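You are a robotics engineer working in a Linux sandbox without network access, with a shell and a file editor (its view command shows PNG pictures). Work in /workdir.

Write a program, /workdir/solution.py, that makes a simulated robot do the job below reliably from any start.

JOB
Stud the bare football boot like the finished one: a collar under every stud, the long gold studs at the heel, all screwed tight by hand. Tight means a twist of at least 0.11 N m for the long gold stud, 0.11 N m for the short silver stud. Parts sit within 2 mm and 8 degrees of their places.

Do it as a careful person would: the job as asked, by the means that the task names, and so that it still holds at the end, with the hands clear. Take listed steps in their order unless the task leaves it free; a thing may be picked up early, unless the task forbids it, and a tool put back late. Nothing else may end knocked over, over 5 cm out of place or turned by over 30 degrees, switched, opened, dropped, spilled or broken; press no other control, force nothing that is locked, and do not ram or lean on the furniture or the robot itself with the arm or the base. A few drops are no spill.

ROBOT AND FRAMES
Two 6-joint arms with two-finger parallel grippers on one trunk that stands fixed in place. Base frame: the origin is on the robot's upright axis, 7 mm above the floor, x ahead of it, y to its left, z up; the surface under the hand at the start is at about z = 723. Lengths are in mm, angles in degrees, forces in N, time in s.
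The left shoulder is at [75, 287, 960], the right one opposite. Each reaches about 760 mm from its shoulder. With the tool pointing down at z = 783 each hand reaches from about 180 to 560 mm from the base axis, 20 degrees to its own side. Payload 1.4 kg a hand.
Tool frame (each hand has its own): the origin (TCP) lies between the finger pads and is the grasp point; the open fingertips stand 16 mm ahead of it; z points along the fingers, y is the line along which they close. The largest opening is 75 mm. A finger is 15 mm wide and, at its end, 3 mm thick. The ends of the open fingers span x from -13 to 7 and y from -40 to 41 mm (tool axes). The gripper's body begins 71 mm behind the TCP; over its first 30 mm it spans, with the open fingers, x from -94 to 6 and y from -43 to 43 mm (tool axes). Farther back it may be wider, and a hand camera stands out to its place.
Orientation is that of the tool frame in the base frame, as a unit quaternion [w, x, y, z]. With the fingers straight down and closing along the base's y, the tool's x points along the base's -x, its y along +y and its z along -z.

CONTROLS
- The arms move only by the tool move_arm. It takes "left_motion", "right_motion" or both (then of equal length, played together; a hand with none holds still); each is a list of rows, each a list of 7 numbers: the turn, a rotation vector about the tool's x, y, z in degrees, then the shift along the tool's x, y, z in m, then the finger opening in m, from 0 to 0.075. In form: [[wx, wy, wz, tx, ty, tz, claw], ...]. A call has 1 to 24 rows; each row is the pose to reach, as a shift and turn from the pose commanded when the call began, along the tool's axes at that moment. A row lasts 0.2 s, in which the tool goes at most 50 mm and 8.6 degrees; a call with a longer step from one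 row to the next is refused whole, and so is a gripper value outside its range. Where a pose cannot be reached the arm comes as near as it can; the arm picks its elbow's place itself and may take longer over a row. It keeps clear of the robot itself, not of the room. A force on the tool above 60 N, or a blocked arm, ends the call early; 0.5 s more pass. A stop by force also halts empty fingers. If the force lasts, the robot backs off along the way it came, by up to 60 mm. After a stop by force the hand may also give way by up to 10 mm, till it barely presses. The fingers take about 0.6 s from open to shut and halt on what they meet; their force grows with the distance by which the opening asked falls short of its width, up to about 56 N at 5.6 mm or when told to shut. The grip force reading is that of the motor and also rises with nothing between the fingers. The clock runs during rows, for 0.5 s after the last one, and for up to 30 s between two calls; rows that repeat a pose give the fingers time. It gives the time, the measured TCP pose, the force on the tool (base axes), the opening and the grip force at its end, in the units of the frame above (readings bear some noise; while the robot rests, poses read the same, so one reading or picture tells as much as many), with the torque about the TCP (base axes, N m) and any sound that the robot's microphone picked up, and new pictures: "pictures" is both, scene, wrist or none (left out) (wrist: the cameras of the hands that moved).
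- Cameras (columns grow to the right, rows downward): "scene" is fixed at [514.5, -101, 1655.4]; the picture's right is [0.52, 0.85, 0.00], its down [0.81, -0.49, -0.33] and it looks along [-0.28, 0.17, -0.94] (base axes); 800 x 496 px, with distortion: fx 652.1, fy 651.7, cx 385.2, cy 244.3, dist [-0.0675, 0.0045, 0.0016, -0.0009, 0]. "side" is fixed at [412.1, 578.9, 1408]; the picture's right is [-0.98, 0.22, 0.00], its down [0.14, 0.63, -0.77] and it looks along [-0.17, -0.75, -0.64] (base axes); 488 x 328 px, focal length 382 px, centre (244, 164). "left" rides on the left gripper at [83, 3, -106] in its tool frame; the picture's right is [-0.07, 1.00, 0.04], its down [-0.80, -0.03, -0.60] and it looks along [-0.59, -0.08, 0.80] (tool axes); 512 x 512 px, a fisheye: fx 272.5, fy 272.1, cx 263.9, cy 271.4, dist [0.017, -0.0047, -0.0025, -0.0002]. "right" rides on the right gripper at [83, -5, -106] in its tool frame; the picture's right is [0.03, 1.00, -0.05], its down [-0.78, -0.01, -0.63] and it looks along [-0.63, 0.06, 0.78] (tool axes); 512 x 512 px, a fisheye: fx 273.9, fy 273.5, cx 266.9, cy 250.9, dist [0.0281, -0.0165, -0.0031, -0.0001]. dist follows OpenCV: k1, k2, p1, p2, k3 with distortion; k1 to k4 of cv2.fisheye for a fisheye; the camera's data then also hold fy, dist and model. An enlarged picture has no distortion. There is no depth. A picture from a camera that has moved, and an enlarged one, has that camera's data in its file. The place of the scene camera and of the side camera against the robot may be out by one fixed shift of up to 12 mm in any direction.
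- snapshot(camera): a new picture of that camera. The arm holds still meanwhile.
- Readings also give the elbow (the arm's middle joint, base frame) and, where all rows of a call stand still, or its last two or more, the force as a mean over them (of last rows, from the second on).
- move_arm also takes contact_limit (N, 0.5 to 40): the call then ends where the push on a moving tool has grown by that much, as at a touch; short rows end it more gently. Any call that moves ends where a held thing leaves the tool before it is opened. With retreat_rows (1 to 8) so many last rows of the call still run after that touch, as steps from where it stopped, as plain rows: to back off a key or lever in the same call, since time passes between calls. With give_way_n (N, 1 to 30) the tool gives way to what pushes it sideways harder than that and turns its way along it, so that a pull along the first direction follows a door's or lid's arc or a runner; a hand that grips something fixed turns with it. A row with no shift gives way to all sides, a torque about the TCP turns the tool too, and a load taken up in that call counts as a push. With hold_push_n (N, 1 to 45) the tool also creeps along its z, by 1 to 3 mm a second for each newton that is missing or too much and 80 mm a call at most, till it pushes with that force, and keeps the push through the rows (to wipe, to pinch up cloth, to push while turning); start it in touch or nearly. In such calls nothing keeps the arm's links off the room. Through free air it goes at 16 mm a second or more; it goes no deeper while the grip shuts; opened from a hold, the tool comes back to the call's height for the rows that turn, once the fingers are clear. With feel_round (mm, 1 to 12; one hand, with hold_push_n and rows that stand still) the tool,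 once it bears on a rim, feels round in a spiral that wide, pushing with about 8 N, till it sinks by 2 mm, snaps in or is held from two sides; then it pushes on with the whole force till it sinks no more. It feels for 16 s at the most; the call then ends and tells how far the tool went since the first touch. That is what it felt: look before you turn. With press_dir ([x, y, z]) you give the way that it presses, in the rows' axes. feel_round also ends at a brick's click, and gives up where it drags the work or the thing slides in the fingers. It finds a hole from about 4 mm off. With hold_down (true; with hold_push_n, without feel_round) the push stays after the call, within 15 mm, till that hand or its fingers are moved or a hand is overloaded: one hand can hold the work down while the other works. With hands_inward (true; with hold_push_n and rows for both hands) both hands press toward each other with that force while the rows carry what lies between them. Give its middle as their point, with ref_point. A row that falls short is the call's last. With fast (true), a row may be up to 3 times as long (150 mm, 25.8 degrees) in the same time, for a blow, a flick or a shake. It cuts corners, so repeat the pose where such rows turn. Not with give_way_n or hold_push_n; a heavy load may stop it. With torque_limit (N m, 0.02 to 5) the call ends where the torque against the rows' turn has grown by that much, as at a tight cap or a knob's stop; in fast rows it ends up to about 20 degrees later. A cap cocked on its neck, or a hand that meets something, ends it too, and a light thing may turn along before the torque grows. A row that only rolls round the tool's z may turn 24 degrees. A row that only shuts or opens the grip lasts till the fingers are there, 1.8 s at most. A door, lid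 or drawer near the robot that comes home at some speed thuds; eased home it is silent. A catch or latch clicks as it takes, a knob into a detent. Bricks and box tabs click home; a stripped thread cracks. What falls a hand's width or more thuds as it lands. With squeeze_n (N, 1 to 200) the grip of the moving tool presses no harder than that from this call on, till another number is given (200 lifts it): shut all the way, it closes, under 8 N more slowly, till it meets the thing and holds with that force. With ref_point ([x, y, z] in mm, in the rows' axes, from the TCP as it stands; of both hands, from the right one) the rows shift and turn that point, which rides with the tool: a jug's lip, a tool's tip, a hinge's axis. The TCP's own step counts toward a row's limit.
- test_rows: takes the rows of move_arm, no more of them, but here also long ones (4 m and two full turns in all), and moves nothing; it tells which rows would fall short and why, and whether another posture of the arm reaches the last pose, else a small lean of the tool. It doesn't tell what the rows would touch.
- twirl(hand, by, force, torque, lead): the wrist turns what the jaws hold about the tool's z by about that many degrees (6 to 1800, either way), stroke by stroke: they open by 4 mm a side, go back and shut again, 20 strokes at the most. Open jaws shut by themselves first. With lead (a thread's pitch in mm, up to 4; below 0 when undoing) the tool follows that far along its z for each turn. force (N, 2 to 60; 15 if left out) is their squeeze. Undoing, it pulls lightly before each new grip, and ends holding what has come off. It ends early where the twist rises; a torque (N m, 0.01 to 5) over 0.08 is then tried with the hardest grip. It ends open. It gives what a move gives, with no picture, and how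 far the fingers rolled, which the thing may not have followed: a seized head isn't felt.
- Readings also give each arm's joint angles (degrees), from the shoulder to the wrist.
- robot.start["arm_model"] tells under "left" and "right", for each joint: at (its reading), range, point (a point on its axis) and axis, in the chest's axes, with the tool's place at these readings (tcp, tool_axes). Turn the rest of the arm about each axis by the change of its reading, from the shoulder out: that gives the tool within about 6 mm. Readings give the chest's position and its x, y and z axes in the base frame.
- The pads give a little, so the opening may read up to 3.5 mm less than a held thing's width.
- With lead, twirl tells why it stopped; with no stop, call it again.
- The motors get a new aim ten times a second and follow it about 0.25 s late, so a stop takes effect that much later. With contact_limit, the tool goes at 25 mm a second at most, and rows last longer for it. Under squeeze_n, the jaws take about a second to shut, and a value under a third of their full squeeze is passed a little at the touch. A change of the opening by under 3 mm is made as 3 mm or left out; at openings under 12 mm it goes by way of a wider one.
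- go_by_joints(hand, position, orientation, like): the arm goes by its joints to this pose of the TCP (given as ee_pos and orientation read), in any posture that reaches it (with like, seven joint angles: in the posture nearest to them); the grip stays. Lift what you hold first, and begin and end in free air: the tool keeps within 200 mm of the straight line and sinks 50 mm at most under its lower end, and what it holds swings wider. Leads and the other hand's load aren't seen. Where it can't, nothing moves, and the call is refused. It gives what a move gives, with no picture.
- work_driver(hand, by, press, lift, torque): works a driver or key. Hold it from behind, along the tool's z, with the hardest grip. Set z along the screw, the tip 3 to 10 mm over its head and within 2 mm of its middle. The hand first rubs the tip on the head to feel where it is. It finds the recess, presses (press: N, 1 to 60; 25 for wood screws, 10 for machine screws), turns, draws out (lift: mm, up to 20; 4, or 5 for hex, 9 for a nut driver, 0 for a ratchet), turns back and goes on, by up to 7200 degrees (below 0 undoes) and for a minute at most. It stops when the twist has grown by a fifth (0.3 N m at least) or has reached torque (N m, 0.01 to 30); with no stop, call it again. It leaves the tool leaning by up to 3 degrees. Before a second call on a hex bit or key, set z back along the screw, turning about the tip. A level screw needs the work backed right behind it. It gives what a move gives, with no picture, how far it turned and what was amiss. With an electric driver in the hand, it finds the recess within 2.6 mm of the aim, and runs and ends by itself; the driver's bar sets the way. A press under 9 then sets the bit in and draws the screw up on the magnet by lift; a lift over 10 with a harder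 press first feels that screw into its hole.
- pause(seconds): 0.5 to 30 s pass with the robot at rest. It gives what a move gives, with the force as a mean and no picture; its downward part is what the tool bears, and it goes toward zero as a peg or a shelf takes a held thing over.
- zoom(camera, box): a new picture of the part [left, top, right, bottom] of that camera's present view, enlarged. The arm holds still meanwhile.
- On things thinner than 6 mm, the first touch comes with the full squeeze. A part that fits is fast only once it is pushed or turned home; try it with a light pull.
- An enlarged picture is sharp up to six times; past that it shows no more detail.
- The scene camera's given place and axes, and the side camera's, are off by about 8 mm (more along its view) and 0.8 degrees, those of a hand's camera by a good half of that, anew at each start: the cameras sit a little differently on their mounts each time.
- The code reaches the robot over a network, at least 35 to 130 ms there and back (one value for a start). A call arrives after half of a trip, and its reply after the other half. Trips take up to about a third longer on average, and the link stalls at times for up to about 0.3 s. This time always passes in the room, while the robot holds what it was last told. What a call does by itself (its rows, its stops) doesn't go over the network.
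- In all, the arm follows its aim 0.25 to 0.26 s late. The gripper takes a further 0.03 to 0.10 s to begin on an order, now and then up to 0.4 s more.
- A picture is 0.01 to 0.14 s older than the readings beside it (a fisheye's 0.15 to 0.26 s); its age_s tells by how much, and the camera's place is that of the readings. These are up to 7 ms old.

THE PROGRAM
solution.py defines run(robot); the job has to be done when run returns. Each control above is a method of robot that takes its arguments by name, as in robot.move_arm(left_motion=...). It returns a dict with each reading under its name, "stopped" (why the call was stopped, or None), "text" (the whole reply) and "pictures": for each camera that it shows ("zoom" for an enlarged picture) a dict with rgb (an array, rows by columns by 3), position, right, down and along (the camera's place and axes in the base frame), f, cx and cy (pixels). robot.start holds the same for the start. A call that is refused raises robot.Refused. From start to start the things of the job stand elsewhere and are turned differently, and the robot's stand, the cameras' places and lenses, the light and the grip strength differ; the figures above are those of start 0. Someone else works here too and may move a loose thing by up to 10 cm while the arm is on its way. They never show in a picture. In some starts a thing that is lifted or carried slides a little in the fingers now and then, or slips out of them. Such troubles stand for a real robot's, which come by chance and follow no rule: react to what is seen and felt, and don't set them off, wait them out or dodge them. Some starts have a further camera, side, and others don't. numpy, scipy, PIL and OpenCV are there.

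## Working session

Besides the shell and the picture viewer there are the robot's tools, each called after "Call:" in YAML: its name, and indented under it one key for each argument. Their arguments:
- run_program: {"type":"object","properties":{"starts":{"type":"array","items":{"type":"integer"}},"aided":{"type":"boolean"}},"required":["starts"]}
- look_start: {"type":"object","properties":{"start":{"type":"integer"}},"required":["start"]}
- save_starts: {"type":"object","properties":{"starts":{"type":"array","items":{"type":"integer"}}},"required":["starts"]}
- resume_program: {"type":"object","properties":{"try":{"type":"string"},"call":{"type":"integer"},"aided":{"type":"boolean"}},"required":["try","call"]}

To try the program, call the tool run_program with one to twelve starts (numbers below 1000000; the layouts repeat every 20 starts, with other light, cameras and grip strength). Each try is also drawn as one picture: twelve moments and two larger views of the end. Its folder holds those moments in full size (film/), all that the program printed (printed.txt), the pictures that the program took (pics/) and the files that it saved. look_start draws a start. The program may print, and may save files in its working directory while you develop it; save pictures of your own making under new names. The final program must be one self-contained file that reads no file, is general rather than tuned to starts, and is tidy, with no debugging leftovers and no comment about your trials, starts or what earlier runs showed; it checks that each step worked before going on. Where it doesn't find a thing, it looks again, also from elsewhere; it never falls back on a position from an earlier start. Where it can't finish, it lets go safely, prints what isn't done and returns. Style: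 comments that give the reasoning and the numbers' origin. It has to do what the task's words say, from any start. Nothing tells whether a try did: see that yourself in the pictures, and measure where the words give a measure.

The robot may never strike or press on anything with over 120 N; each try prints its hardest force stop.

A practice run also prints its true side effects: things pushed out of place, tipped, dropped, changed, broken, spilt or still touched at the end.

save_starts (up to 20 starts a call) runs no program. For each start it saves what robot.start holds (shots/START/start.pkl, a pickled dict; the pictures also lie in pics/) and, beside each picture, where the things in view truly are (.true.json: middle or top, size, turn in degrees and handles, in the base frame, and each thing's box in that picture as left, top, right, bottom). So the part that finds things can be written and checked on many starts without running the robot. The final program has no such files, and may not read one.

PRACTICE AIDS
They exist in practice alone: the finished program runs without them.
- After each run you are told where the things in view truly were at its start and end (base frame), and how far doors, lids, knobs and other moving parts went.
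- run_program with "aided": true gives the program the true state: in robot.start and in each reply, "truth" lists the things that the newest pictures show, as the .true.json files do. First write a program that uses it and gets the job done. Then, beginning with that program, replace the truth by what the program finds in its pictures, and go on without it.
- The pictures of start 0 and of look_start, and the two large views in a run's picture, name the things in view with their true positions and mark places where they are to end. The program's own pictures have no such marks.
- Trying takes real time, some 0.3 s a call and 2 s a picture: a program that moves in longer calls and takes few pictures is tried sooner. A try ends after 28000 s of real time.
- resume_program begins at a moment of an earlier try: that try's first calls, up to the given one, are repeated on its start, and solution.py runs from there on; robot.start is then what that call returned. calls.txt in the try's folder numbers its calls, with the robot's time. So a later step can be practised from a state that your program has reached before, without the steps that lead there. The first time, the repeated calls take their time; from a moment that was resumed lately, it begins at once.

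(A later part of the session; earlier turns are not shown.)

View /tmp/m.png

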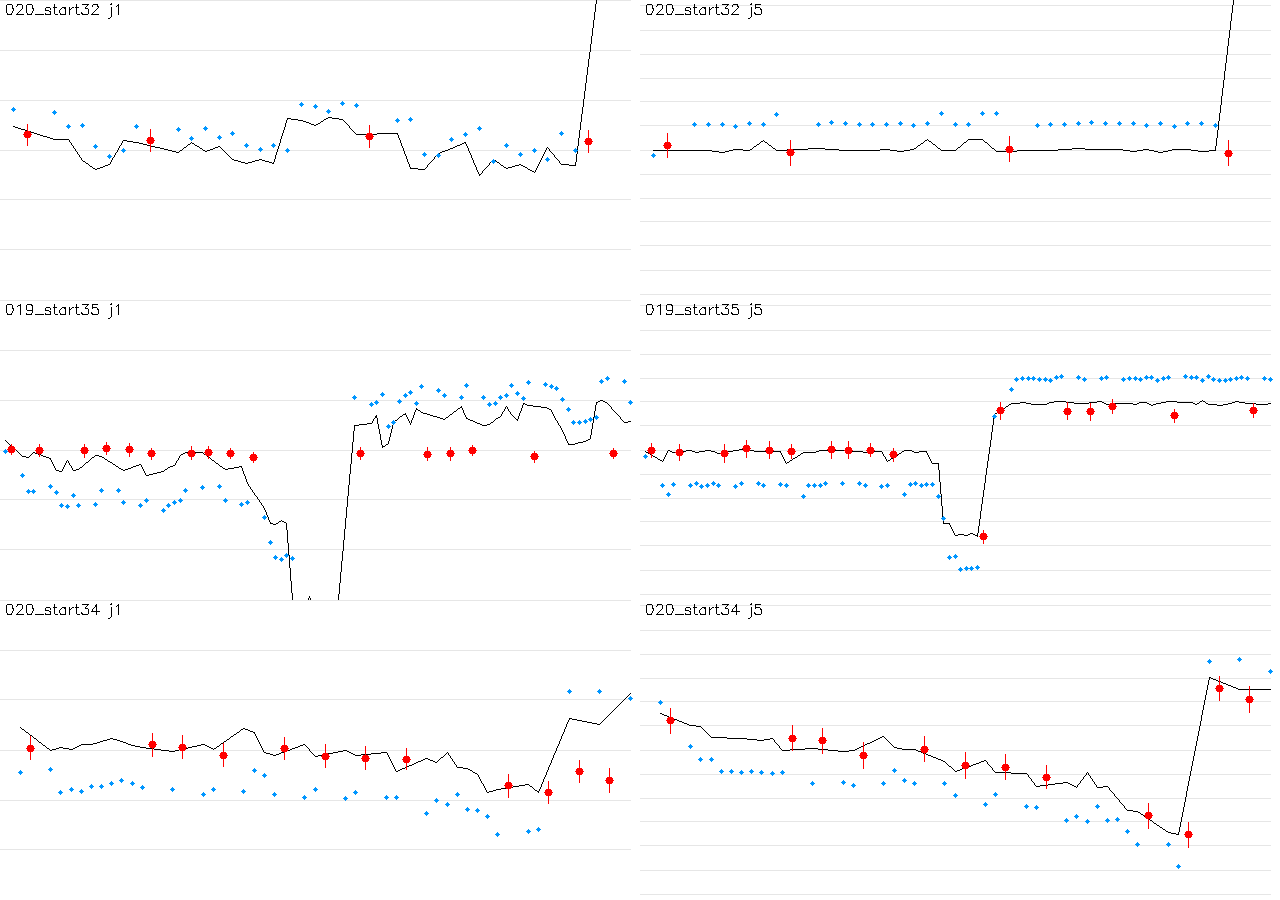

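```bash
cd /workdir && ls dev/src && wc -l dev/src/* && cat dev/src/10_maths.py dev/src/40_chain.py dev/src/50_arm.py
```

```text
10_maths.py
20_shapes.py
30_pictures.py
40_chain.py
45_calibration.py
50_arm.py
60_space.py
65_parts.py
70_bench.py
75_search.py
80_plans.py
85_handling.py
90_fitting.py
95_job.py
   112 dev/src/10_maths.py
   127 dev/src/20_shapes.py
   212 dev/src/30_pictures.py
    63 dev/src/40_chain.py
   180 dev/src/45_calibration.py
   218 dev/src/50_arm.py
   185 dev/src/60_space.py
    63 dev/src/65_parts.py
   282 dev/src/70_bench.py
    80 dev/src/75_search.py
   178 dev/src/80_plans.py
   138 dev/src/85_handling.py
   226 dev/src/90_fitting.py
    85 dev/src/95_job.py
  2149 total
import itertools
from collections import Counter, namedtuple

import cv2
import numpy as np
from scipy.spatial import ConvexHull
from scipy.spatial.transform import Rotation

# ---------------------------------------------------------------------------------------------
# Poses. Lengths are mm and angles degrees; every function also takes arrays of its arguments.
# ---------------------------------------------------------------------------------------------

X, Y, Z = np.eye(3)


def norm(vectors):
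    return np.linalg.norm(vectors, axis=-1)


def unit(vectors):
    return vectors / (norm(vectors)[..., None] + 1e-12)


def grid(*ranges):
    return [values.ravel() for values in np.meshgrid(*ranges, indexing="ij")]


def turn(vector):
    """The rotation matrix of a rotation vector."""
    vector = np.array(vector, float)
    return Rotation.from_rotvec(np.radians(vector).reshape(-1, 3)).as_matrix().reshape(vector.shape + (3,))


def about(axis, angle):
    return turn(np.multiply.outer(angle, axis))


def turn_of(matrix):
    """The rotation vector of a rotation matrix."""
    flat = np.array(matrix).reshape(-1, 3, 3)
    return np.degrees(Rotation.from_matrix(flat).as_rotvec()).reshape(matrix.shape[:-1])


def yaw_of(vectors):
    return np.degrees(np.arctan2(vectors[..., 1], vectors[..., 0]))


def pose(rotation=np.eye(3), position=(0, 0, 0)):
    rotation, position = np.asarray(rotation), np.asarray(position)
    result = np.zeros(np.broadcast_shapes(rotation.shape[:-2], position.shape[:-1]) + (4, 4))
    result[..., :3, :3], result[..., :3, 3], result[..., 3, 3] = rotation, position, 1
    return result


def shift(vector):
    return pose(position=vector)


def place_of(frame):
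    return frame[..., :3, 3]


def axes_of(frame):
    return frame[..., :3, :3]


def inverse(frame):
    return np.linalg.inv(frame)


def carry(frame, points):
    """Points given in the frame, in the axes that the frame itself is given in."""
    points = np.asarray(points, float)
    origin = place_of(frame) if points.ndim == 1 else place_of(frame)[..., None, :]
    return points @ axes_of(frame).swapaxes(-1, -2) + origin


def nudge(frame, step):
    """The frame shifted by step[:3] and turned about its own origin by step[3:]."""
    step = np.asarray(step, float)
    return pose(turn(step[..., 3:]) @ axes_of(frame), place_of(frame) + step[..., :3])


def step_between(frame, goal):
    """The step with which nudge takes the frame to the goal."""
    rotation = turn_of(axes_of(goal) @ axes_of(frame).swapaxes(-1, -2))
    return np.concatenate([place_of(goal) - place_of(frame), rotation], axis=-1)


def refine(misfit, prior, spread, start=None, rounds=4):
    """Robust least squares with a Gaussian prior: gives the best values and their covariance.

    misfit maps rows of values to rows of errors in standard deviations. Errors far beyond the
    usual ones count less and less, so that a wrong match does not drag the answer along.
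    """
    values = np.array(prior if start is None else start, float)
    stiffness = np.linalg.inv(spread)
    probes = np.vstack([np.zeros(len(values)), 1e-4 * np.eye(len(values))])
    for _ in range(rounds):
        errors = misfit(values + probes)
        slope, error = (errors[1:] - errors[0]).T / 1e-4, errors[0]
        step = np.zeros(len(values))
        for _ in range(4):
            left = error + slope @ step
            weight = 1 / (1 + (left / max(2.0, 2 * np.median(np.abs(left)))) ** 2)
            normal = stiffness + slope.T @ (slope * weight[:, None])
            step = -np.linalg.solve(normal, stiffness @ (values - prior) + slope.T @ (weight * error))
        values += step
    spread = np.linalg.inv(normal)
    return values, (spread + spread.T) / 2


# ---------------------------------------------------------------------------------------------
# The arms' kinematics
# ---------------------------------------------------------------------------------------------

JOINTS = [0, 1, 3, 4, 5, 6]  # the third of the seven readings belongs to no joint


class Chain:
    """An arm as its model and its readings describe it, in the base frame."""

    def __init__(self, model, chest):
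        self.zero = np.array(model["at"])[JOINTS]
        self.low, self.high = np.array(model["range"])[JOINTS].T
        self.points = np.array(model["point"])[JOINTS] + chest
        self.axes = unit(np.array(model["axis"])[JOINTS])
        self.tool = pose(turn(turn_of(np.array(model["tool_axes"]).T)), np.array(model["tcp"]) + chest)
        # Each joint as a 4 x 4 twist, for which Rodrigues' formula holds as for a plain turn.
        self.twists = np.zeros((6, 4, 4))
        self.twists[:, :3, :3] = np.cross(np.eye(3), self.axes[:, None])
        self.twists[:, :3, 3] = np.cross(self.points, self.axes)

    def links(self, angles):
        """The tool's pose, and a point on each joint's axis and that axis' direction."""
        turned = np.radians(angles - self.zero)[..., None, None]
        moves = np.eye(4) + np.sin(turned) * self.twists + (1 - np.cos(turned)) * (self.twists @ self.twists)
        for joint in range(1, 6):
            moves[..., joint, :, :] = moves[..., joint - 1, :, :] @ moves[..., joint, :, :]
        points = (axes_of(moves) @ self.points[..., None])[..., 0] + place_of(moves)
        return moves[..., 5, :, :] @ self.tool, points, (axes_of(moves) @ self.axes[..., None])[..., 0]

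    def forward(self, angles):
        return self.links(angles)[0]

    def slopes(self, angles, point=(0, 0, 0)):
        """The tool's pose, and the step of a point of the tool for a degree of each joint (columns)."""
        tool, points, axes = self.links(angles)
        levers = np.radians(np.cross(axes, carry(tool, point)[..., None, :] - points))
        return tool, np.concatenate([levers, axes], axis=-1).swapaxes(-1, -2)

    def solve(self, goals):
        """The joint angles for tool poses, whatever the joints' ranges; NaN where there are none."""
        angles = np.zeros(goals.shape[:-2] + (6,)) + [0, 45, 75, 30, 90, 0]  # elbow up, wrist straight
        angles[..., 0] = yaw_of(place_of(goals) - self.points[0]) * self.axes[0, 2]
        weight = np.array([1, 1, 1, 4, 4, 4])  # a degree at the wrist moves the fingers by 4 mm
        for _ in range(18):
            tool, slopes = self.slopes(angles)
            error, slopes = step_between(tool, goals) * weight, slopes * weight[:, None]
            normal = slopes.swapaxes(-1, -2) @ slopes + 1e-3 * np.eye(6)
            step = np.linalg.solve(normal, slopes.swapaxes(-1, -2) @ error[..., None])[..., 0]
            step /= np.maximum(1, np.abs(step).max(-1, keepdims=True) / 25)
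            angles = np.clip(angles + step, self.low - 5, self.high + 5)
        return np.where(norm(error)[..., None] < 0.02, angles, np.nan)

    def load(self, angles):
        """The torque of the arm's weight on each joint in N m. Rough masses do: it is only scaled."""
        tool, points, axes = self.links(angles)
        ends = np.concatenate([points, carry(tool, [-40, 0, -50])[..., None, :]], axis=-2)
        middles = (ends[..., :-1, :] + ends[..., 1:, :]) / 2
        borne = np.triu(np.ones((6, 6))) * [0, 1.5, 1.0, 0.5, 0.4, 0.75] * 9.81e-3
        levers = borne @ middles - borne.sum(1)[:, None] * points
        return (np.cross(levers, -Z) * axes).sum(-1)


# ---------------------------------------------------------------------------------------------
# Moving a soft arm exactly
# ---------------------------------------------------------------------------------------------


class Setback(Exception):
    """A step did not work out; the job looks again and tries anew."""


class Arm:
    """Drives one arm joint by joint, through the poses that move_arm takes.

    A joint sticks till its aim is some way ahead, so every aim leads by that joint's friction.
    When it breaks free it jumps by about half a degree, which is millimetres at the fingers;
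    smaller steps are made by kicks that last one row. Both figures are tuned as the arm works.
    """

    PLAY = np.array([0.08, 0.01, 0.0, 0.01, 0.03, 0.02])  # how far a link trails its motor
    STIFFNESS = np.radians([80, 80, 80, 10, 10, 10])  # N m a degree
    KICK_GAIN = np.array([0.45, 0.55, 0.55, 0.4, 0.35, 0.5])  # degrees moved for a degree more of kick
    MARGIN = 4  # degrees kept from the ends of a joint's range, for the lead and the kicks

    def __init__(self, robot, hand, calibration):
        self.robot, self.hand, self.calibration = robot, hand, calibration
        self.chain = calibration.chains[hand]
        # One row for each way that a joint can go.
        self.friction = np.array([[0.48, 1.25, 1.05, 1.1, 0.85, 0.7]] * 2)
        self.kick = np.array([[0.9, 1.9, 1.7, 1.45, 1.1, 1.0], [0.9, 1.5, 1.3, 1.35, 1.1, 1.0]])
        self.sides = np.ones(6)  # the way that each joint went last
        self.idle_twists = [0.1] * 5  # torques read while a stud turns freely; at first, the wrist's friction
        self.balked = []  # postures in which the robot would not go on
        self.anchor = self.chain.zero
        self.read(robot.start)
        self.aim, self.opening = self.measured, min(self.width, 75)

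    def read(self, reply):
        """Joint angles come rounded to 0.1 degrees; the tool's pose sharpens them."""
        w, *vector = reply[self.hand + "_orientation"]
        self.measured = pose(Rotation.from_quat([*vector, w]).as_matrix(), reply[self.hand + "_ee_pos"])
        motors = np.array(reply[self.hand + "_joint angles"])[JOINTS]
        tool, slopes = self.chain.slopes(motors)
        weighted = slopes.T / np.square([0.12, 0.12, 0.12, 0.07, 0.07, 0.07])
        motors += np.linalg.solve(weighted @ slopes + np.eye(6) / 0.03 ** 2,
                                  weighted @ step_between(tool, self.measured))
        angles = motors - self.PLAY * self.sides
        anchor = np.clip(self.anchor, angles - 0.7, angles + 0.7)  # going to and fro on the spot is no travel
        self.calibration.moved(self.hand, anchor - self.anchor)
        self.angles, self.anchor, self.width, self.reply = angles, anchor, reply[self.hand + "_grip_width"], reply

    @property
    def grip(self):
        return self.calibration.grip(self.hand, self.angles)

    @property
    def gap(self):
        """The opening in the board's millimetres."""
        return self.width / self.calibration.scale

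    def fingers(self, detail=0):
        return [Thing(shapes[detail], self.grip @ shift(side * self.gap / 2 * Y)) for side, shapes in FINGERS.items()]

    def solve(self, grips, spare=0):
        """Joint angles for grip frames, with so many degrees to spare; NaN where there are none."""
        angles = self.calibration.solve(self.hand, grips)
        # Near a straight elbow or a folded wrist, small steps of the tool take large ones of the joints.
        low = self.chain.low + self.MARGIN + [0, 0, 24, 0, 12, 0] + spare
        high = self.chain.high - self.MARGIN - [0, 0, 20, 0, 12, 0] - spare
        return np.where(((angles > low) & (angles < high)).all(-1, keepdims=True), angles, np.nan)

    def slopes(self, point=(0, 0, 0), angles=None):
        """The step, in the board's axes, of a point of the grip frame for a degree of each joint."""
        angles = self.angles if angles is None else angles
        slopes = self.chain.slopes(angles + self.calibration.bend(self.hand, angles), PAD_CORNER + point)[1]
        back = axes_of(self.calibration.on_board(pose()))
        return np.concatenate([back @ slopes[..., :3, :] / self.calibration.scale, back @ slopes[..., 3:, :]], -2)

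    def by_side(self, table, sides):
        return np.where(sides > 0, table[1], table[0])

    def resting(self, angles):
        """An aim that moves nothing but keeps each motor against its link, so that it reads true."""
        middle, half = (self.friction[1] - self.friction[0]) / 2, self.friction.mean(0)
        return angles + middle + self.sides * (self.PLAY + 0.25 * half)

    def leading(self, angles):
        """An aim that draws each joint on to its angle, the way that it is going."""
        return angles + self.sides * (self.PLAY + self.by_side(self.friction, self.sides))

    def pressing(self, force, angles):
        """How far the aims must lie beyond the joints for the grip to bear down with a force."""
        return -force * np.degrees(self.slopes(angles=angles)[..., 2, :]) / 1000 / self.STIFFNESS

    def take_pose(self, tool):
        """Goes to a pose of the base frame. Rows count from the last aim, and this makes it known."""
        x, y, z, w = Rotation.from_matrix(axes_of(tool)).as_quat().tolist()
        reply = self.robot.go_by_joints(hand=self.hand, position=place_of(tool).tolist(), orientation=[w, x, y, z])
        self.read(reply)
        self.aim = self.measured if reply["stopped"] else tool

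    def play(self, steps, **options):
        """One call of move_arm, with steps that count from the last aim."""
        rows = np.c_[turn_of(axes_of(steps)), place_of(steps) / 1000, np.full(len(steps), self.opening / 1000)]
        reply = self.robot.move_arm(**{self.hand + "_motion": rows.tolist()}, **options)
        self.read(reply)
        if reply["stopped"] or "out of reach" in reply["text"]:
            #P P('BALK', self.angles, [l for l in reply['text'].split('\n') if not l.startswith(('time','left_','right_','chest'))])
            self.aim = self.measured
            if not reply["stopped"]:
                self.balked.append(self.angles)
                self.take_pose(self.measured)
            raise Setback(f"the {self.hand} arm did not get to its aim: {reply['stopped'] or 'out of reach'}")
        self.aim = self.aim @ steps[-1]

    def send(self, aims):
        """Plays joint aims, one a row. A step beyond a row's 50 mm or 8.6 degrees is divided."""
        tools = [self.aim]
        for tool in self.chain.forward(np.clip(aims, self.chain.low + 0.5, self.chain.high - 0.5)):
            step = step_between(tools[-1], tool)
            parts = int(max(norm(step[:3]) / 48, norm(step[3:]) / 8.3)) + 1
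            tools.extend(nudge(tools[-1], np.outer(np.arange(1, parts + 1) / parts, step)))
        for first in range(1, len(tools), 24):
            self.play(inverse(self.aim) @ np.array(tools[first:first + 24]))

    def relax(self):
        self.send([self.resting(self.angles)])

    def set_fingers(self, gap, squeeze=200):
        self.opening = float(np.clip(gap * self.calibration.scale, 0, 75))
        for _ in range(3):
            self.play(pose()[None], squeeze_n=squeeze)
            if abs(self.width - self.opening) < 1.5 or self.reply[self.hand + "_grip_force"] > min(0.7 * squeeze, 30):
                break

    def follow(self, path, pace=1.0, press=None):
        """Goes through a list of joint angles, easing in and out; at pace 1, with 150 mm a second.
        A move in touch with something names the force, if only 0, with which to press down."""
        corners = np.vstack([self.angles, path])
        fine = np.vstack([corners[:1], *(np.linspace(a, b, 9)[1:] for a, b in zip(corners, corners[1:]))])
        tools = self.chain.forward(fine)
        steps = step_between(tools[:-1], tools[1:])
        rows = np.max([norm(steps[:, :3]) / 30, norm(steps[:, 3:]) / 6, np.abs(np.diff(fine, axis=0)).max(1) / 8], 0)
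        clock = np.r_[0, np.cumsum(rows / pace + 1e-9)]
        calls = np.linspace(0, clock[-1], int(clock[-1] / 17) + 2)  # with the easing, 17 rows fill a call
        for begin, end in zip(calls, calls[1:]):
            speeds = np.convolve(np.ones(int(end - begin) + 1), np.ones(3))
            times = begin + (end - begin) * np.r_[0, np.cumsum(speeds)] / speeds.sum()
            angles = np.column_stack([np.interp(times, clock, joint) for joint in fine.T])
            aims = []
            for row in range(1, len(angles)):
                trend = angles[min(row + 1, len(angles) - 1)] - angles[max(row - 2, 0)]
                self.sides = np.where(np.abs(trend) > 0.04, np.sign(trend), self.sides)
                aims.append(np.where(np.abs(trend) > 0.04, self.leading(angles[row]), self.resting(angles[row])))
            aims = np.array(aims + [aims[-1], self.resting(angles[-1])])
            self.send(aims + self.pressing(press or 0, np.vstack([angles[1:], angles[-1], angles[-1]])))
            if press is None:
                short = np.clip((angles[-1] - self.angles) * self.sides, -0.5, 0.5) * (np.abs(trend) > 0.3)
                self.friction[np.int32(self.sides > 0), range(6)] += 0.2 * short
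                self.friction = np.clip(self.friction, 0.2, 2.2)

    def jog(self, step):
        """Moves the joints by a small step; those with none stay stuck where they are."""
        if np.abs(step).max() > 1.8:
            self.follow([self.angles + step], 0.3)
            return
        step = step / max(1, np.abs(step).max() / 0.9)
        size, before, self.sides = np.abs(step), self.angles, np.where(step, np.sign(step), self.sides)
        rest = self.resting(before + step / 2)
        kick = before + self.sides * (self.PLAY + self.by_side(self.kick, self.sides) + size / self.KICK_GAIN)
        self.send([np.where(size > 0, kick, rest), rest])
        short = np.clip(size - (self.angles - before) * self.sides, -0.3, 0.3)
        stuck = short > 0.75 * size
        self.kick[np.int32(self.sides > 0), range(6)] += (0.4 * short / self.KICK_GAIN + 0.06 * stuck) * (size > 0)
        self.kick = np.clip(self.kick, 0.4, 2.8)

    def best_step(self, error, slopes):
        """The joint step that best removes an error. Each joint that moves adds its own scatter
        (about 0.07 degrees and a quarter of its step), so as few move as will do."""
        best = (np.inf, None)
        noise = (slopes ** 2).sum(0)
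        for moving in itertools.product((1, 0), repeat=6):
            used = slopes * moving
            step = np.linalg.solve(used.T @ used + np.diag(0.003 * noise + 1e-6), used.T @ error)
            scatter = np.square([0.12, 0.08, 0.07, 0.07, 0.08, 0.08]) + np.minimum(step ** 2 / 16, 0.04)
            cost = np.square(used @ step - error).sum() + (noise * scatter) @ moving
            if any(moving) and cost < best[0]:
                best = (cost, step)
        return best[1]

    def miss(self, goal, tolerance, axes, rider):
        """How many tolerances a frame that rides on the grip is from its goal, and the joints' effect on that."""
        weight = np.kron(np.eye(2), axes.T) / np.array(tolerance)[:, None]
        return weight @ step_between(self.grip @ rider, goal), weight @ self.slopes(place_of(rider))

    def settle(self, goal, tolerance, axes=np.eye(3), rider=np.eye(4), tries=14):
        """Jogs till the rider is within the tolerances (along and about the axes) of its goal.
        Gives how many tolerances it is off."""
        for _ in range(tries):
            error, slopes = self.miss(goal, tolerance, axes, rider)
            if np.abs(error).max() <= 1:
                break
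            self.jog(self.best_step(error, slopes))
        #P P('    settle', _, self.miss(goal, tolerance, axes, rider)[0] * tolerance)
        return np.abs(self.miss(goal, tolerance, axes, rider)[0]).max()

    def path(self, grips):
        """The joint angles for grip frames that were planned before; they may use up half the margin."""
        angles = self.solve(grips, spare=-self.MARGIN / 2)
        if np.isnan(angles).any():
            raise Setback(f"the {self.hand} arm cannot reach that far")
        return angles

    def glide(self, goal, pace=0.3, press=None):
        """Takes the grip frame straight to a goal."""
        step = step_between(self.grip, goal)
        parts = int(max(norm(step[:3]) / 10, norm(step[3:]) / 5)) + 1
        self.follow(self.path(nudge(self.grip, np.outer(np.arange(1, parts + 1) / parts, step))), pace, press)
```

```bash
cd /workdir && cat dev/src/45_calibration.py dev/src/85_handling.py
```

```text
# ---------------------------------------------------------------------------------------------
# Calibration: where the board, the cameras and the fingers truly are
# ---------------------------------------------------------------------------------------------

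HANDS = ("left", "right")
PAD_CORNER = np.array([5.5, 0, 15])  # the fingertips' corner on the camera's side: the grip frame's origin


class Calibration:
    """A Kalman filter over all that lies between the motors' readings and the pictures.

    Every sighting of a known mark improves it. What it cannot foresee (the gears' play) is kept
    as a slack of each joint that is forgotten as that joint moves on.
    """

    SLACK = np.array([0.09, 0.05, 0.06, 0.09, 0.12, 0.14])  # the scatter left in a fit of many views

    def __init__(self, start):
        chest = np.round(start["chest position"])  # the trunk is fixed; the fraction is noise
        self.chains = {hand: Chain(start["arm_model"][hand], chest) for hand in HANDS}
        self.mounts = {name: Picture(start["pictures"][name]).reported for name in (*HANDS, "scene")}
        # Means and standard deviations; those of the cameras and joints follow the robot's description.
        priors = {"board": ([460, 0, 738, 0, 0, 0], [100, 100, 10, 0.4, 0.4, 20]), "scale": ([1], [0.03]),
                  "boot": ([0] * 3, [0.1, 0.1, 0.03]), "scene": ([0] * 6, [10, 10, 12, 0.8, 0.8, 0.8])}
        for hand in HANDS:
            self.mounts[hand] = inverse(self.chains[hand].tool) @ self.mounts[hand]
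            priors[hand] = ([0] * 6, [4, 4, 4, 0.5, 0.5, 0.5])
            priors[hand, "foot"] = ([0] * 6, [1, 1, 1, 0.4, 0.4, 0.1])
            priors[hand, "zero"] = ([0] * 6, [2] * 6)
            priors[hand, "sag"] = ([0, 0.035, 0.04, 0.3, 0.15, 0], [0.01, 0.03, 0.05, 0.15, 0.15, 0.15])
            priors[hand, "slack"] = ([0] * 6, self.SLACK)
        ends = np.cumsum([len(mean) for mean, _ in priors.values()])
        self.index = {key: np.arange(end - len(priors[key][0]), end) for key, end in zip(priors, ends)}
        self.values, doubts = (np.concatenate(column).astype(float) for column in zip(*priors.values()))
        self.spread = np.diag(doubts ** 2)
        self.prior = self.lessons = None
        self.begin_survey()

    def get(self, key, values=None):
        return (self.values if values is None else values)[..., self.index[key]]

    @property
    def scale(self):
        return self.get("scale")[0]

    def on_board(self, frame, values=None):
        """A pose of the base frame, in the board's frame."""
        local = inverse(nudge(pose(), self.get("board", values))) @ frame
        return pose(axes_of(local), place_of(local) / self.get("scale", values))

    def on_base(self, frame):
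        return nudge(pose(), self.get("board")) @ pose(axes_of(frame), place_of(frame) * self.scale)

    def boot(self, values=None):
        """How the bare boot's stand, which is loose, has slid and turned on the board."""
        middle = SOCKETS.mean(0)
        return nudge(shift(middle), self.get("boot", values) @ np.eye(6)[[0, 1, 5]]) @ shift(-middle)

    def bend(self, hand, angles, values=None):
        """How far each joint truly stands beyond its reading."""
        return (self.get((hand, "zero"), values) + self.get((hand, "slack"), values)
                + self.get((hand, "sag"), values) * self.chains[hand].load(angles))

    def foot(self, hand, values=None):
        """How the whole arm is out of place, about its shoulder."""
        shoulder = self.chains[hand].points[0]
        return nudge(shift(shoulder), self.get((hand, "foot"), values)) @ shift(-shoulder)

    def on_tool(self, hand, angles, frame, values=None):
        """Where a frame that rides on the tool is at these joint angles."""
        tool = self.chains[hand].forward(angles + self.bend(hand, angles, values))
        return self.on_board(self.foot(hand, values) @ tool @ frame, values)

    def grip(self, hand, angles, values=None):
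        return self.on_tool(hand, angles, shift(PAD_CORNER), values)

    def solve(self, hand, grips):
        """The joint readings that give these grip frames."""
        angles = self.chains[hand].solve(inverse(self.foot(hand)) @ self.on_base(grips) @ shift(-PAD_CORNER))
        return angles - self.bend(hand, angles - self.bend(hand, angles))

    def camera(self, name, angles=None, values=None):
        mount = self.mounts[name] @ nudge(pose(), self.get(name, values))
        return self.on_tool(name, angles, mount, values) if name in HANDS else self.on_board(mount, values)

    def doubt(self, name, angles, point, on_boot=False):
        """The standard deviation of a point's place, as seen from that camera."""
        probes = self.values + 1e-3 * np.vstack([np.zeros(len(self.values)), np.linalg.cholesky(self.spread).T])
        slides = self.boot(probes) @ inverse(self.boot()) if on_boot else pose()
        seen = carry(inverse(self.camera(name, angles, probes)) @ slides, point)
        return 1e3 * np.linalg.norm(seen - seen[0])

    def moved(self, hand, travel):
        index, kept = self.index[hand, "slack"], np.exp(-np.abs(travel) / 2)
        self.values[index] *= kept
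        self.spread[index] *= kept[:, None]
        self.spread[:, index] *= kept
        self.spread[index, index] += self.SLACK ** 2 * (1.02 - kept ** 2)

    def loosen(self, body, distance):
        """Allows for the board or the boot having slid that far."""
        index = self.index[body][[0, 1, -1]]
        self.spread[index, index] += np.square([distance, distance, distance / (2 if body == "boot" else 5)])

    def begin_survey(self):
        if self.lessons is None:
            self.prior, self.lessons = (self.values.copy(), self.spread.copy()), []

    def end_survey(self, hand):
        """Takes the scale and that camera's mount as known. The many close views that follow share
        their small errors, and would only wear these down."""
        index = np.r_[self.index["scale"], self.index[hand]]
        self.spread -= 0.9999 * self.spread[:, index] @ np.linalg.solve(self.spread[index][:, index], self.spread[index])
        self.lessons = None

    def learn(self, misfit):
        self.values, self.spread = refine(misfit, self.values, self.spread)
        if self.lessons is None:
            return
        # The first pictures are weighed at poor guesses, so all are weighed anew at the best one.
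        self.lessons.append(misfit)
        best, (self.values, self.spread) = self.values, map(np.copy, self.prior)
        for lesson in self.lessons:
            for hand in HANDS:
                self.moved(hand, np.full(6, 90.0))
            self.values, self.spread = refine(lesson, self.values, self.spread, best, rounds=1)

    def learn_marks(self, name, angles, picture, points, pixels, errors, on_boot=False):
        """Takes in that these points show at these pixels, give or take the errors."""
        at_first = carry(inverse(self.boot()), points)

        def misfit(rows):
            places = np.where(np.c_[on_boot], carry(self.boot(rows), at_first), points)
            off = picture.pixels(places, self.camera(name, angles, rows)) - pixels
            return (off / errors[:, None]).reshape(len(rows), -1)

        self.learn(misfit)
        picture.frame = self.camera(name, angles)

    def learn_fingers(self, hand, picture, points, pixels):
        """Takes in that these points of the grip frame show at these pixels of the hand's own camera."""
        def misfit(rows):
            eyes = shift(-PAD_CORNER) @ self.mounts[hand] @ nudge(pose(), self.get(hand, rows))
            return (picture.pixels(points, eyes) - pixels).reshape(len(rows), -1) / 0.4

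        self.learn(misfit)

    def find_board(self, name, angles, picture, collars):
        """Finds the board wherever it lies, by the pattern of its orange collars (their middles)."""
        spots = picture.orange_spots()
        if len(spots) < 7:
            return False
        picture.frame = self.camera(name, angles)
        eye, rays, best = place_of(picture.frame), picture.rays(spots), (6.0, None)
        # Each guess turns the board and slides it till one collar lies on the ray of one spot.
        for yaw, collar in itertools.product(range(-48, 49, 3), collars):
            hits = eye + rays * ((collar[2] - eye[2]) / np.minimum(rays[:, 2:], -0.05))
            guesses = pose(about(Z, yaw), (hits - about(Z, yaw) @ collar) * [1, 1, 0])
            sights = unit(carry(guesses, collars) - eye)
            guess = ((sights @ rays.T).max(2) > np.cos(0.05)).sum(1).argmax()
            sight = sights[guess]
            for tolerance in (0.05, 0.03, 0.02):  # radians; the camera may be turned by some degrees
                nearest = (sight @ rays.T).argmax(1)
                gaps = norm(sight - rays[nearest])
                paired = (gaps < tolerance) & ((sight @ rays.T).argmax(0)[nearest] == np.arange(len(sight)))
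                if paired.sum() < 5:
                    break
                sight = Rotation.align_vectors(rays[nearest[paired]], sight[paired])[0].apply(sight)
            score = (1 - gaps[paired] / 0.04).sum()
            if score > best[0]:
                best = (score, guesses[guess], paired, nearest[paired])
        if best[1] is None:
            return False
        _, guess, paired, nearest = best
        self.values[self.index["board"]] = step_between(pose(), self.on_base(guess))
        self.loosen("board", 30)
        self.learn_marks(name, angles, picture, collars[paired], spots[nearest], 2 * picture.grain(collars[paired]))
        return True


# ---------------------------------------------------------------------------------------------
# Taking parts up and putting them down
# ---------------------------------------------------------------------------------------------

CARRYING_SQUEEZE = 24  # N


def gripping(arm, shape):
    """Whether the fingers have closed on such a part across its axis. The pads give by 1 to 2 mm."""
    return 14 < arm.gap < 19 if shape is COLLAR else HEX_FLATS - 2.2 < arm.gap < HEX_CORNERS + 0.5


def examine(bench, part):
    """Looks closely at a loose part and gives it as it is now."""
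    seen, evidence = recognise(bench.look(part.waist), part.shape, part.waist, 8)
    #P P('  examine', part.shape.name, evidence, seen.waist - part.waist, part.axis, seen.axis)
    if evidence < SEEN:
        bench.phantoms.append(part)
        raise Setback(f"a {part.shape.name} is no longer where it was seen")
    if part in STOCK and norm(seen.waist - part.waist) < 2.5:
        return part
    bench.loose[bench.loose.index(part)] = seen
    return seen


def close_in(bench, grasp, socket):
    """Goes over the part and looks at it, till the grasp planned for what it sees is the one at hand.
    Gives None if this hand cannot get at it after all."""
    for _ in range(4):
        #P P(' grasp', grasp.arm.hand, grasp.part.shape.name, grasp.part.waist, 'cost', grasp.cost, 'gap', grasp.gap, 'yaw', yaw_of(level_axes(grasp.grip)[:, 0]), 'tilt', np.degrees(np.arcsin(-grasp.grip[2, 0])), grasp.direct)
        bench.approach(grasp.grip, [grasp.part], grasp.gap)
        earlier, part = grasp, examine(bench, grasp.part)
        grasp = choose_grasp(bench, [grasp.arm], [part], socket, like=earlier.grip)
        if not grasp and norm(part.waist - earlier.part.waist) < 2:
            return earlier._replace(part=part, direct=False)
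        if not grasp or norm(step_between(earlier.grip, grasp.grip)) < 9:
            return grasp
    raise Setback(f"it is not clear how a {grasp.part.shape.name} lies")


def come_down(bench, grip, part):
    """Takes the hand the last way to a grip frame round a part, lining it up before the fingertips pass it."""
    arm, axes, relative = bench.working, level_axes(grip), inverse(part.frame) @ grip
    halfway = 15 * unit(place_of(arm.grip) - place_of(grip))
    # Once the fingertips touch the floor they stick, so they are lined up again just above it.
    for short, pace, tolerance in ((halfway, 0.3, [1.5, 1, 2, 3, 3, 3]), (2 * Z, 0.15, [0.5, 0.8, 0.8, 2, 2, 3])):
        arm.glide(shift(short) @ part.frame @ relative, pace)
        bench.look(part.waist)
        arm.settle(shift(short) @ part.frame @ relative, tolerance, axes, tries=9)
    if arm.settle(part.frame @ relative, [0.9, 1.2, 0.55, 2, 2, 3], axes, tries=5) > 3.5:
        raise Setback("the fingers did not get down to their place")


def pick_up(bench, grasp):
    arm, part = grasp.arm, grasp.part
    bench.misses.append(grasp.grip)
    come_down(bench, grasp.grip, part)
    arm.set_fingers(0, CARRYING_SQUEEZE)
    #P P('  closed', arm.gap, arm.reply[arm.hand + '_grip_force'], step_between(grasp.grip, arm.grip))
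    if arm.gap < 4 or (grasp.direct and not gripping(arm, part.shape)):
        arm.set_fingers(grasp.gap)
        raise Setback(f"the fingers did not get hold of a {part.shape.name}")
    bench.misses.pop()
    bench.loose.remove(part)
    bench.held = as_held(part, arm.grip)
    if stance(part) == 0:
        arm.glide(shift((THREAD_LENGTH + 3) * Z) @ arm.grip, 0.15)  # straight off its peg or out of its hole
    bench.withdraw(arm)


def check_grip(bench):
    if bench.working.gap < 4:
        name, bench.held = bench.held.shape.name, None
        raise Setback(f"a {name} slipped out of the fingers")


def see_held(bench):
    """Takes the hand's bearings and measures how the part sits in the fingers, where it may have slid
    or swung. Gives the picture."""
    check_grip(bench)
    arm, picture = bench.working, bench.look(place_of(bench.carried.frame))
    part, side = bench.carried, arm.grip[:3, 1]
    ahead = unit(np.cross(side, np.cross(part.waist - place_of(picture.frame), side)))
    axes, fits = np.c_[ahead, side, np.cross(ahead, side)], []
    # The pads bear on a stud's flats or on its corners. A swing has to explain the picture clearly
    # better than none, since an outline looks much the same from above and from below.
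    for swings, trust in (([0], 1), ([8, 16, 26, 38], 0.85), ([-8, -16, -26, -38], 0.85)):
        swing, spin = grid(swings, [0] if part.shape is COLLAR else [0, 30])
        frames = pose(about(side, swing), part.waist) @ shift(-part.waist) @ part.frame @ pose(about(Z, spin))
        _, guess, moved = picture.best_match([Thing(part.shape, frame) for frame in frames], 6)
        fit = picture.fit(picture.slid(guess, moved, ahead), [1, 0.5, 1, 1, 1 if trust == 1 else 4, 3], axes)
        fits.append((trust * picture.evidence(fit), fit))
    seen = max(fits, key=lambda pair: pair[0])[1]
    #P P('    held', np.array([f[0] for f in fits]), (step_between(part.frame @ shift(4 * Z), seen.frame @ shift(4 * Z)).reshape(2, 3) @ axes).ravel()[:5], 'gap', arm.gap)
    if picture.evidence(seen) < SEEN or not gripping(arm, part.shape):
        raise Setback(f"the {part.shape.name} no longer sits well in the fingers")
    bench.held = Thing(part.shape, inverse(arm.grip) @ seen.frame)
    return picture


def set_aside(bench, socket):
    """Puts the held part down where it is easier to take."""
    check_grip(bench)
    arm, grip = bench.working, resting_place(bench, socket)
    #P P(' aside', place_of(grip), yaw_of(level_axes(grip)[:, 0]))
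    bench.approach(grip, [bench.held])
    check_grip(bench)
    arm.glide(shift(4 * Z) @ grip, 0.25)
    bench.look(bench.carried.waist)
    arm.settle(grip, [4, 4, 0.6, 3, 3, 3], tries=6)
    bench.loose.append(bench.carried)
    bench.held = None
    arm.set_fingers(arm.gap + 14)
    bench.withdraw(arm)


def fetch(bench, socket, shape):
    """Ends with a part of that kind in a hand that can set it on the socket."""
    for _ in range(6):
        if not any(part.shape is shape for part in bench.loose):
            search_by_hand(bench, shape)
        parts = [part for part in bench.loose if part.shape is shape]
        if not parts:
            raise Setback(f"no loose {shape.name} is to be seen")
        grasp = choose_grasp(bench, [bench.working, bench.other(bench.working)], parts, socket)
        if not grasp:
            raise Setback(f"no hand can get at a {shape.name}")
        known = grasp.arm in bench.surveyed  # if not, the plan is made anew with the arm as it truly is
        bench.take_up(grasp.arm)
        grasp = known and close_in(bench, grasp, socket)
        if grasp:
            pick_up(bench, grasp)
            if grasp.direct:
                return
            set_aside(bench, socket)
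    raise Setback(f"no {shape.name} could be taken the right way round")
```

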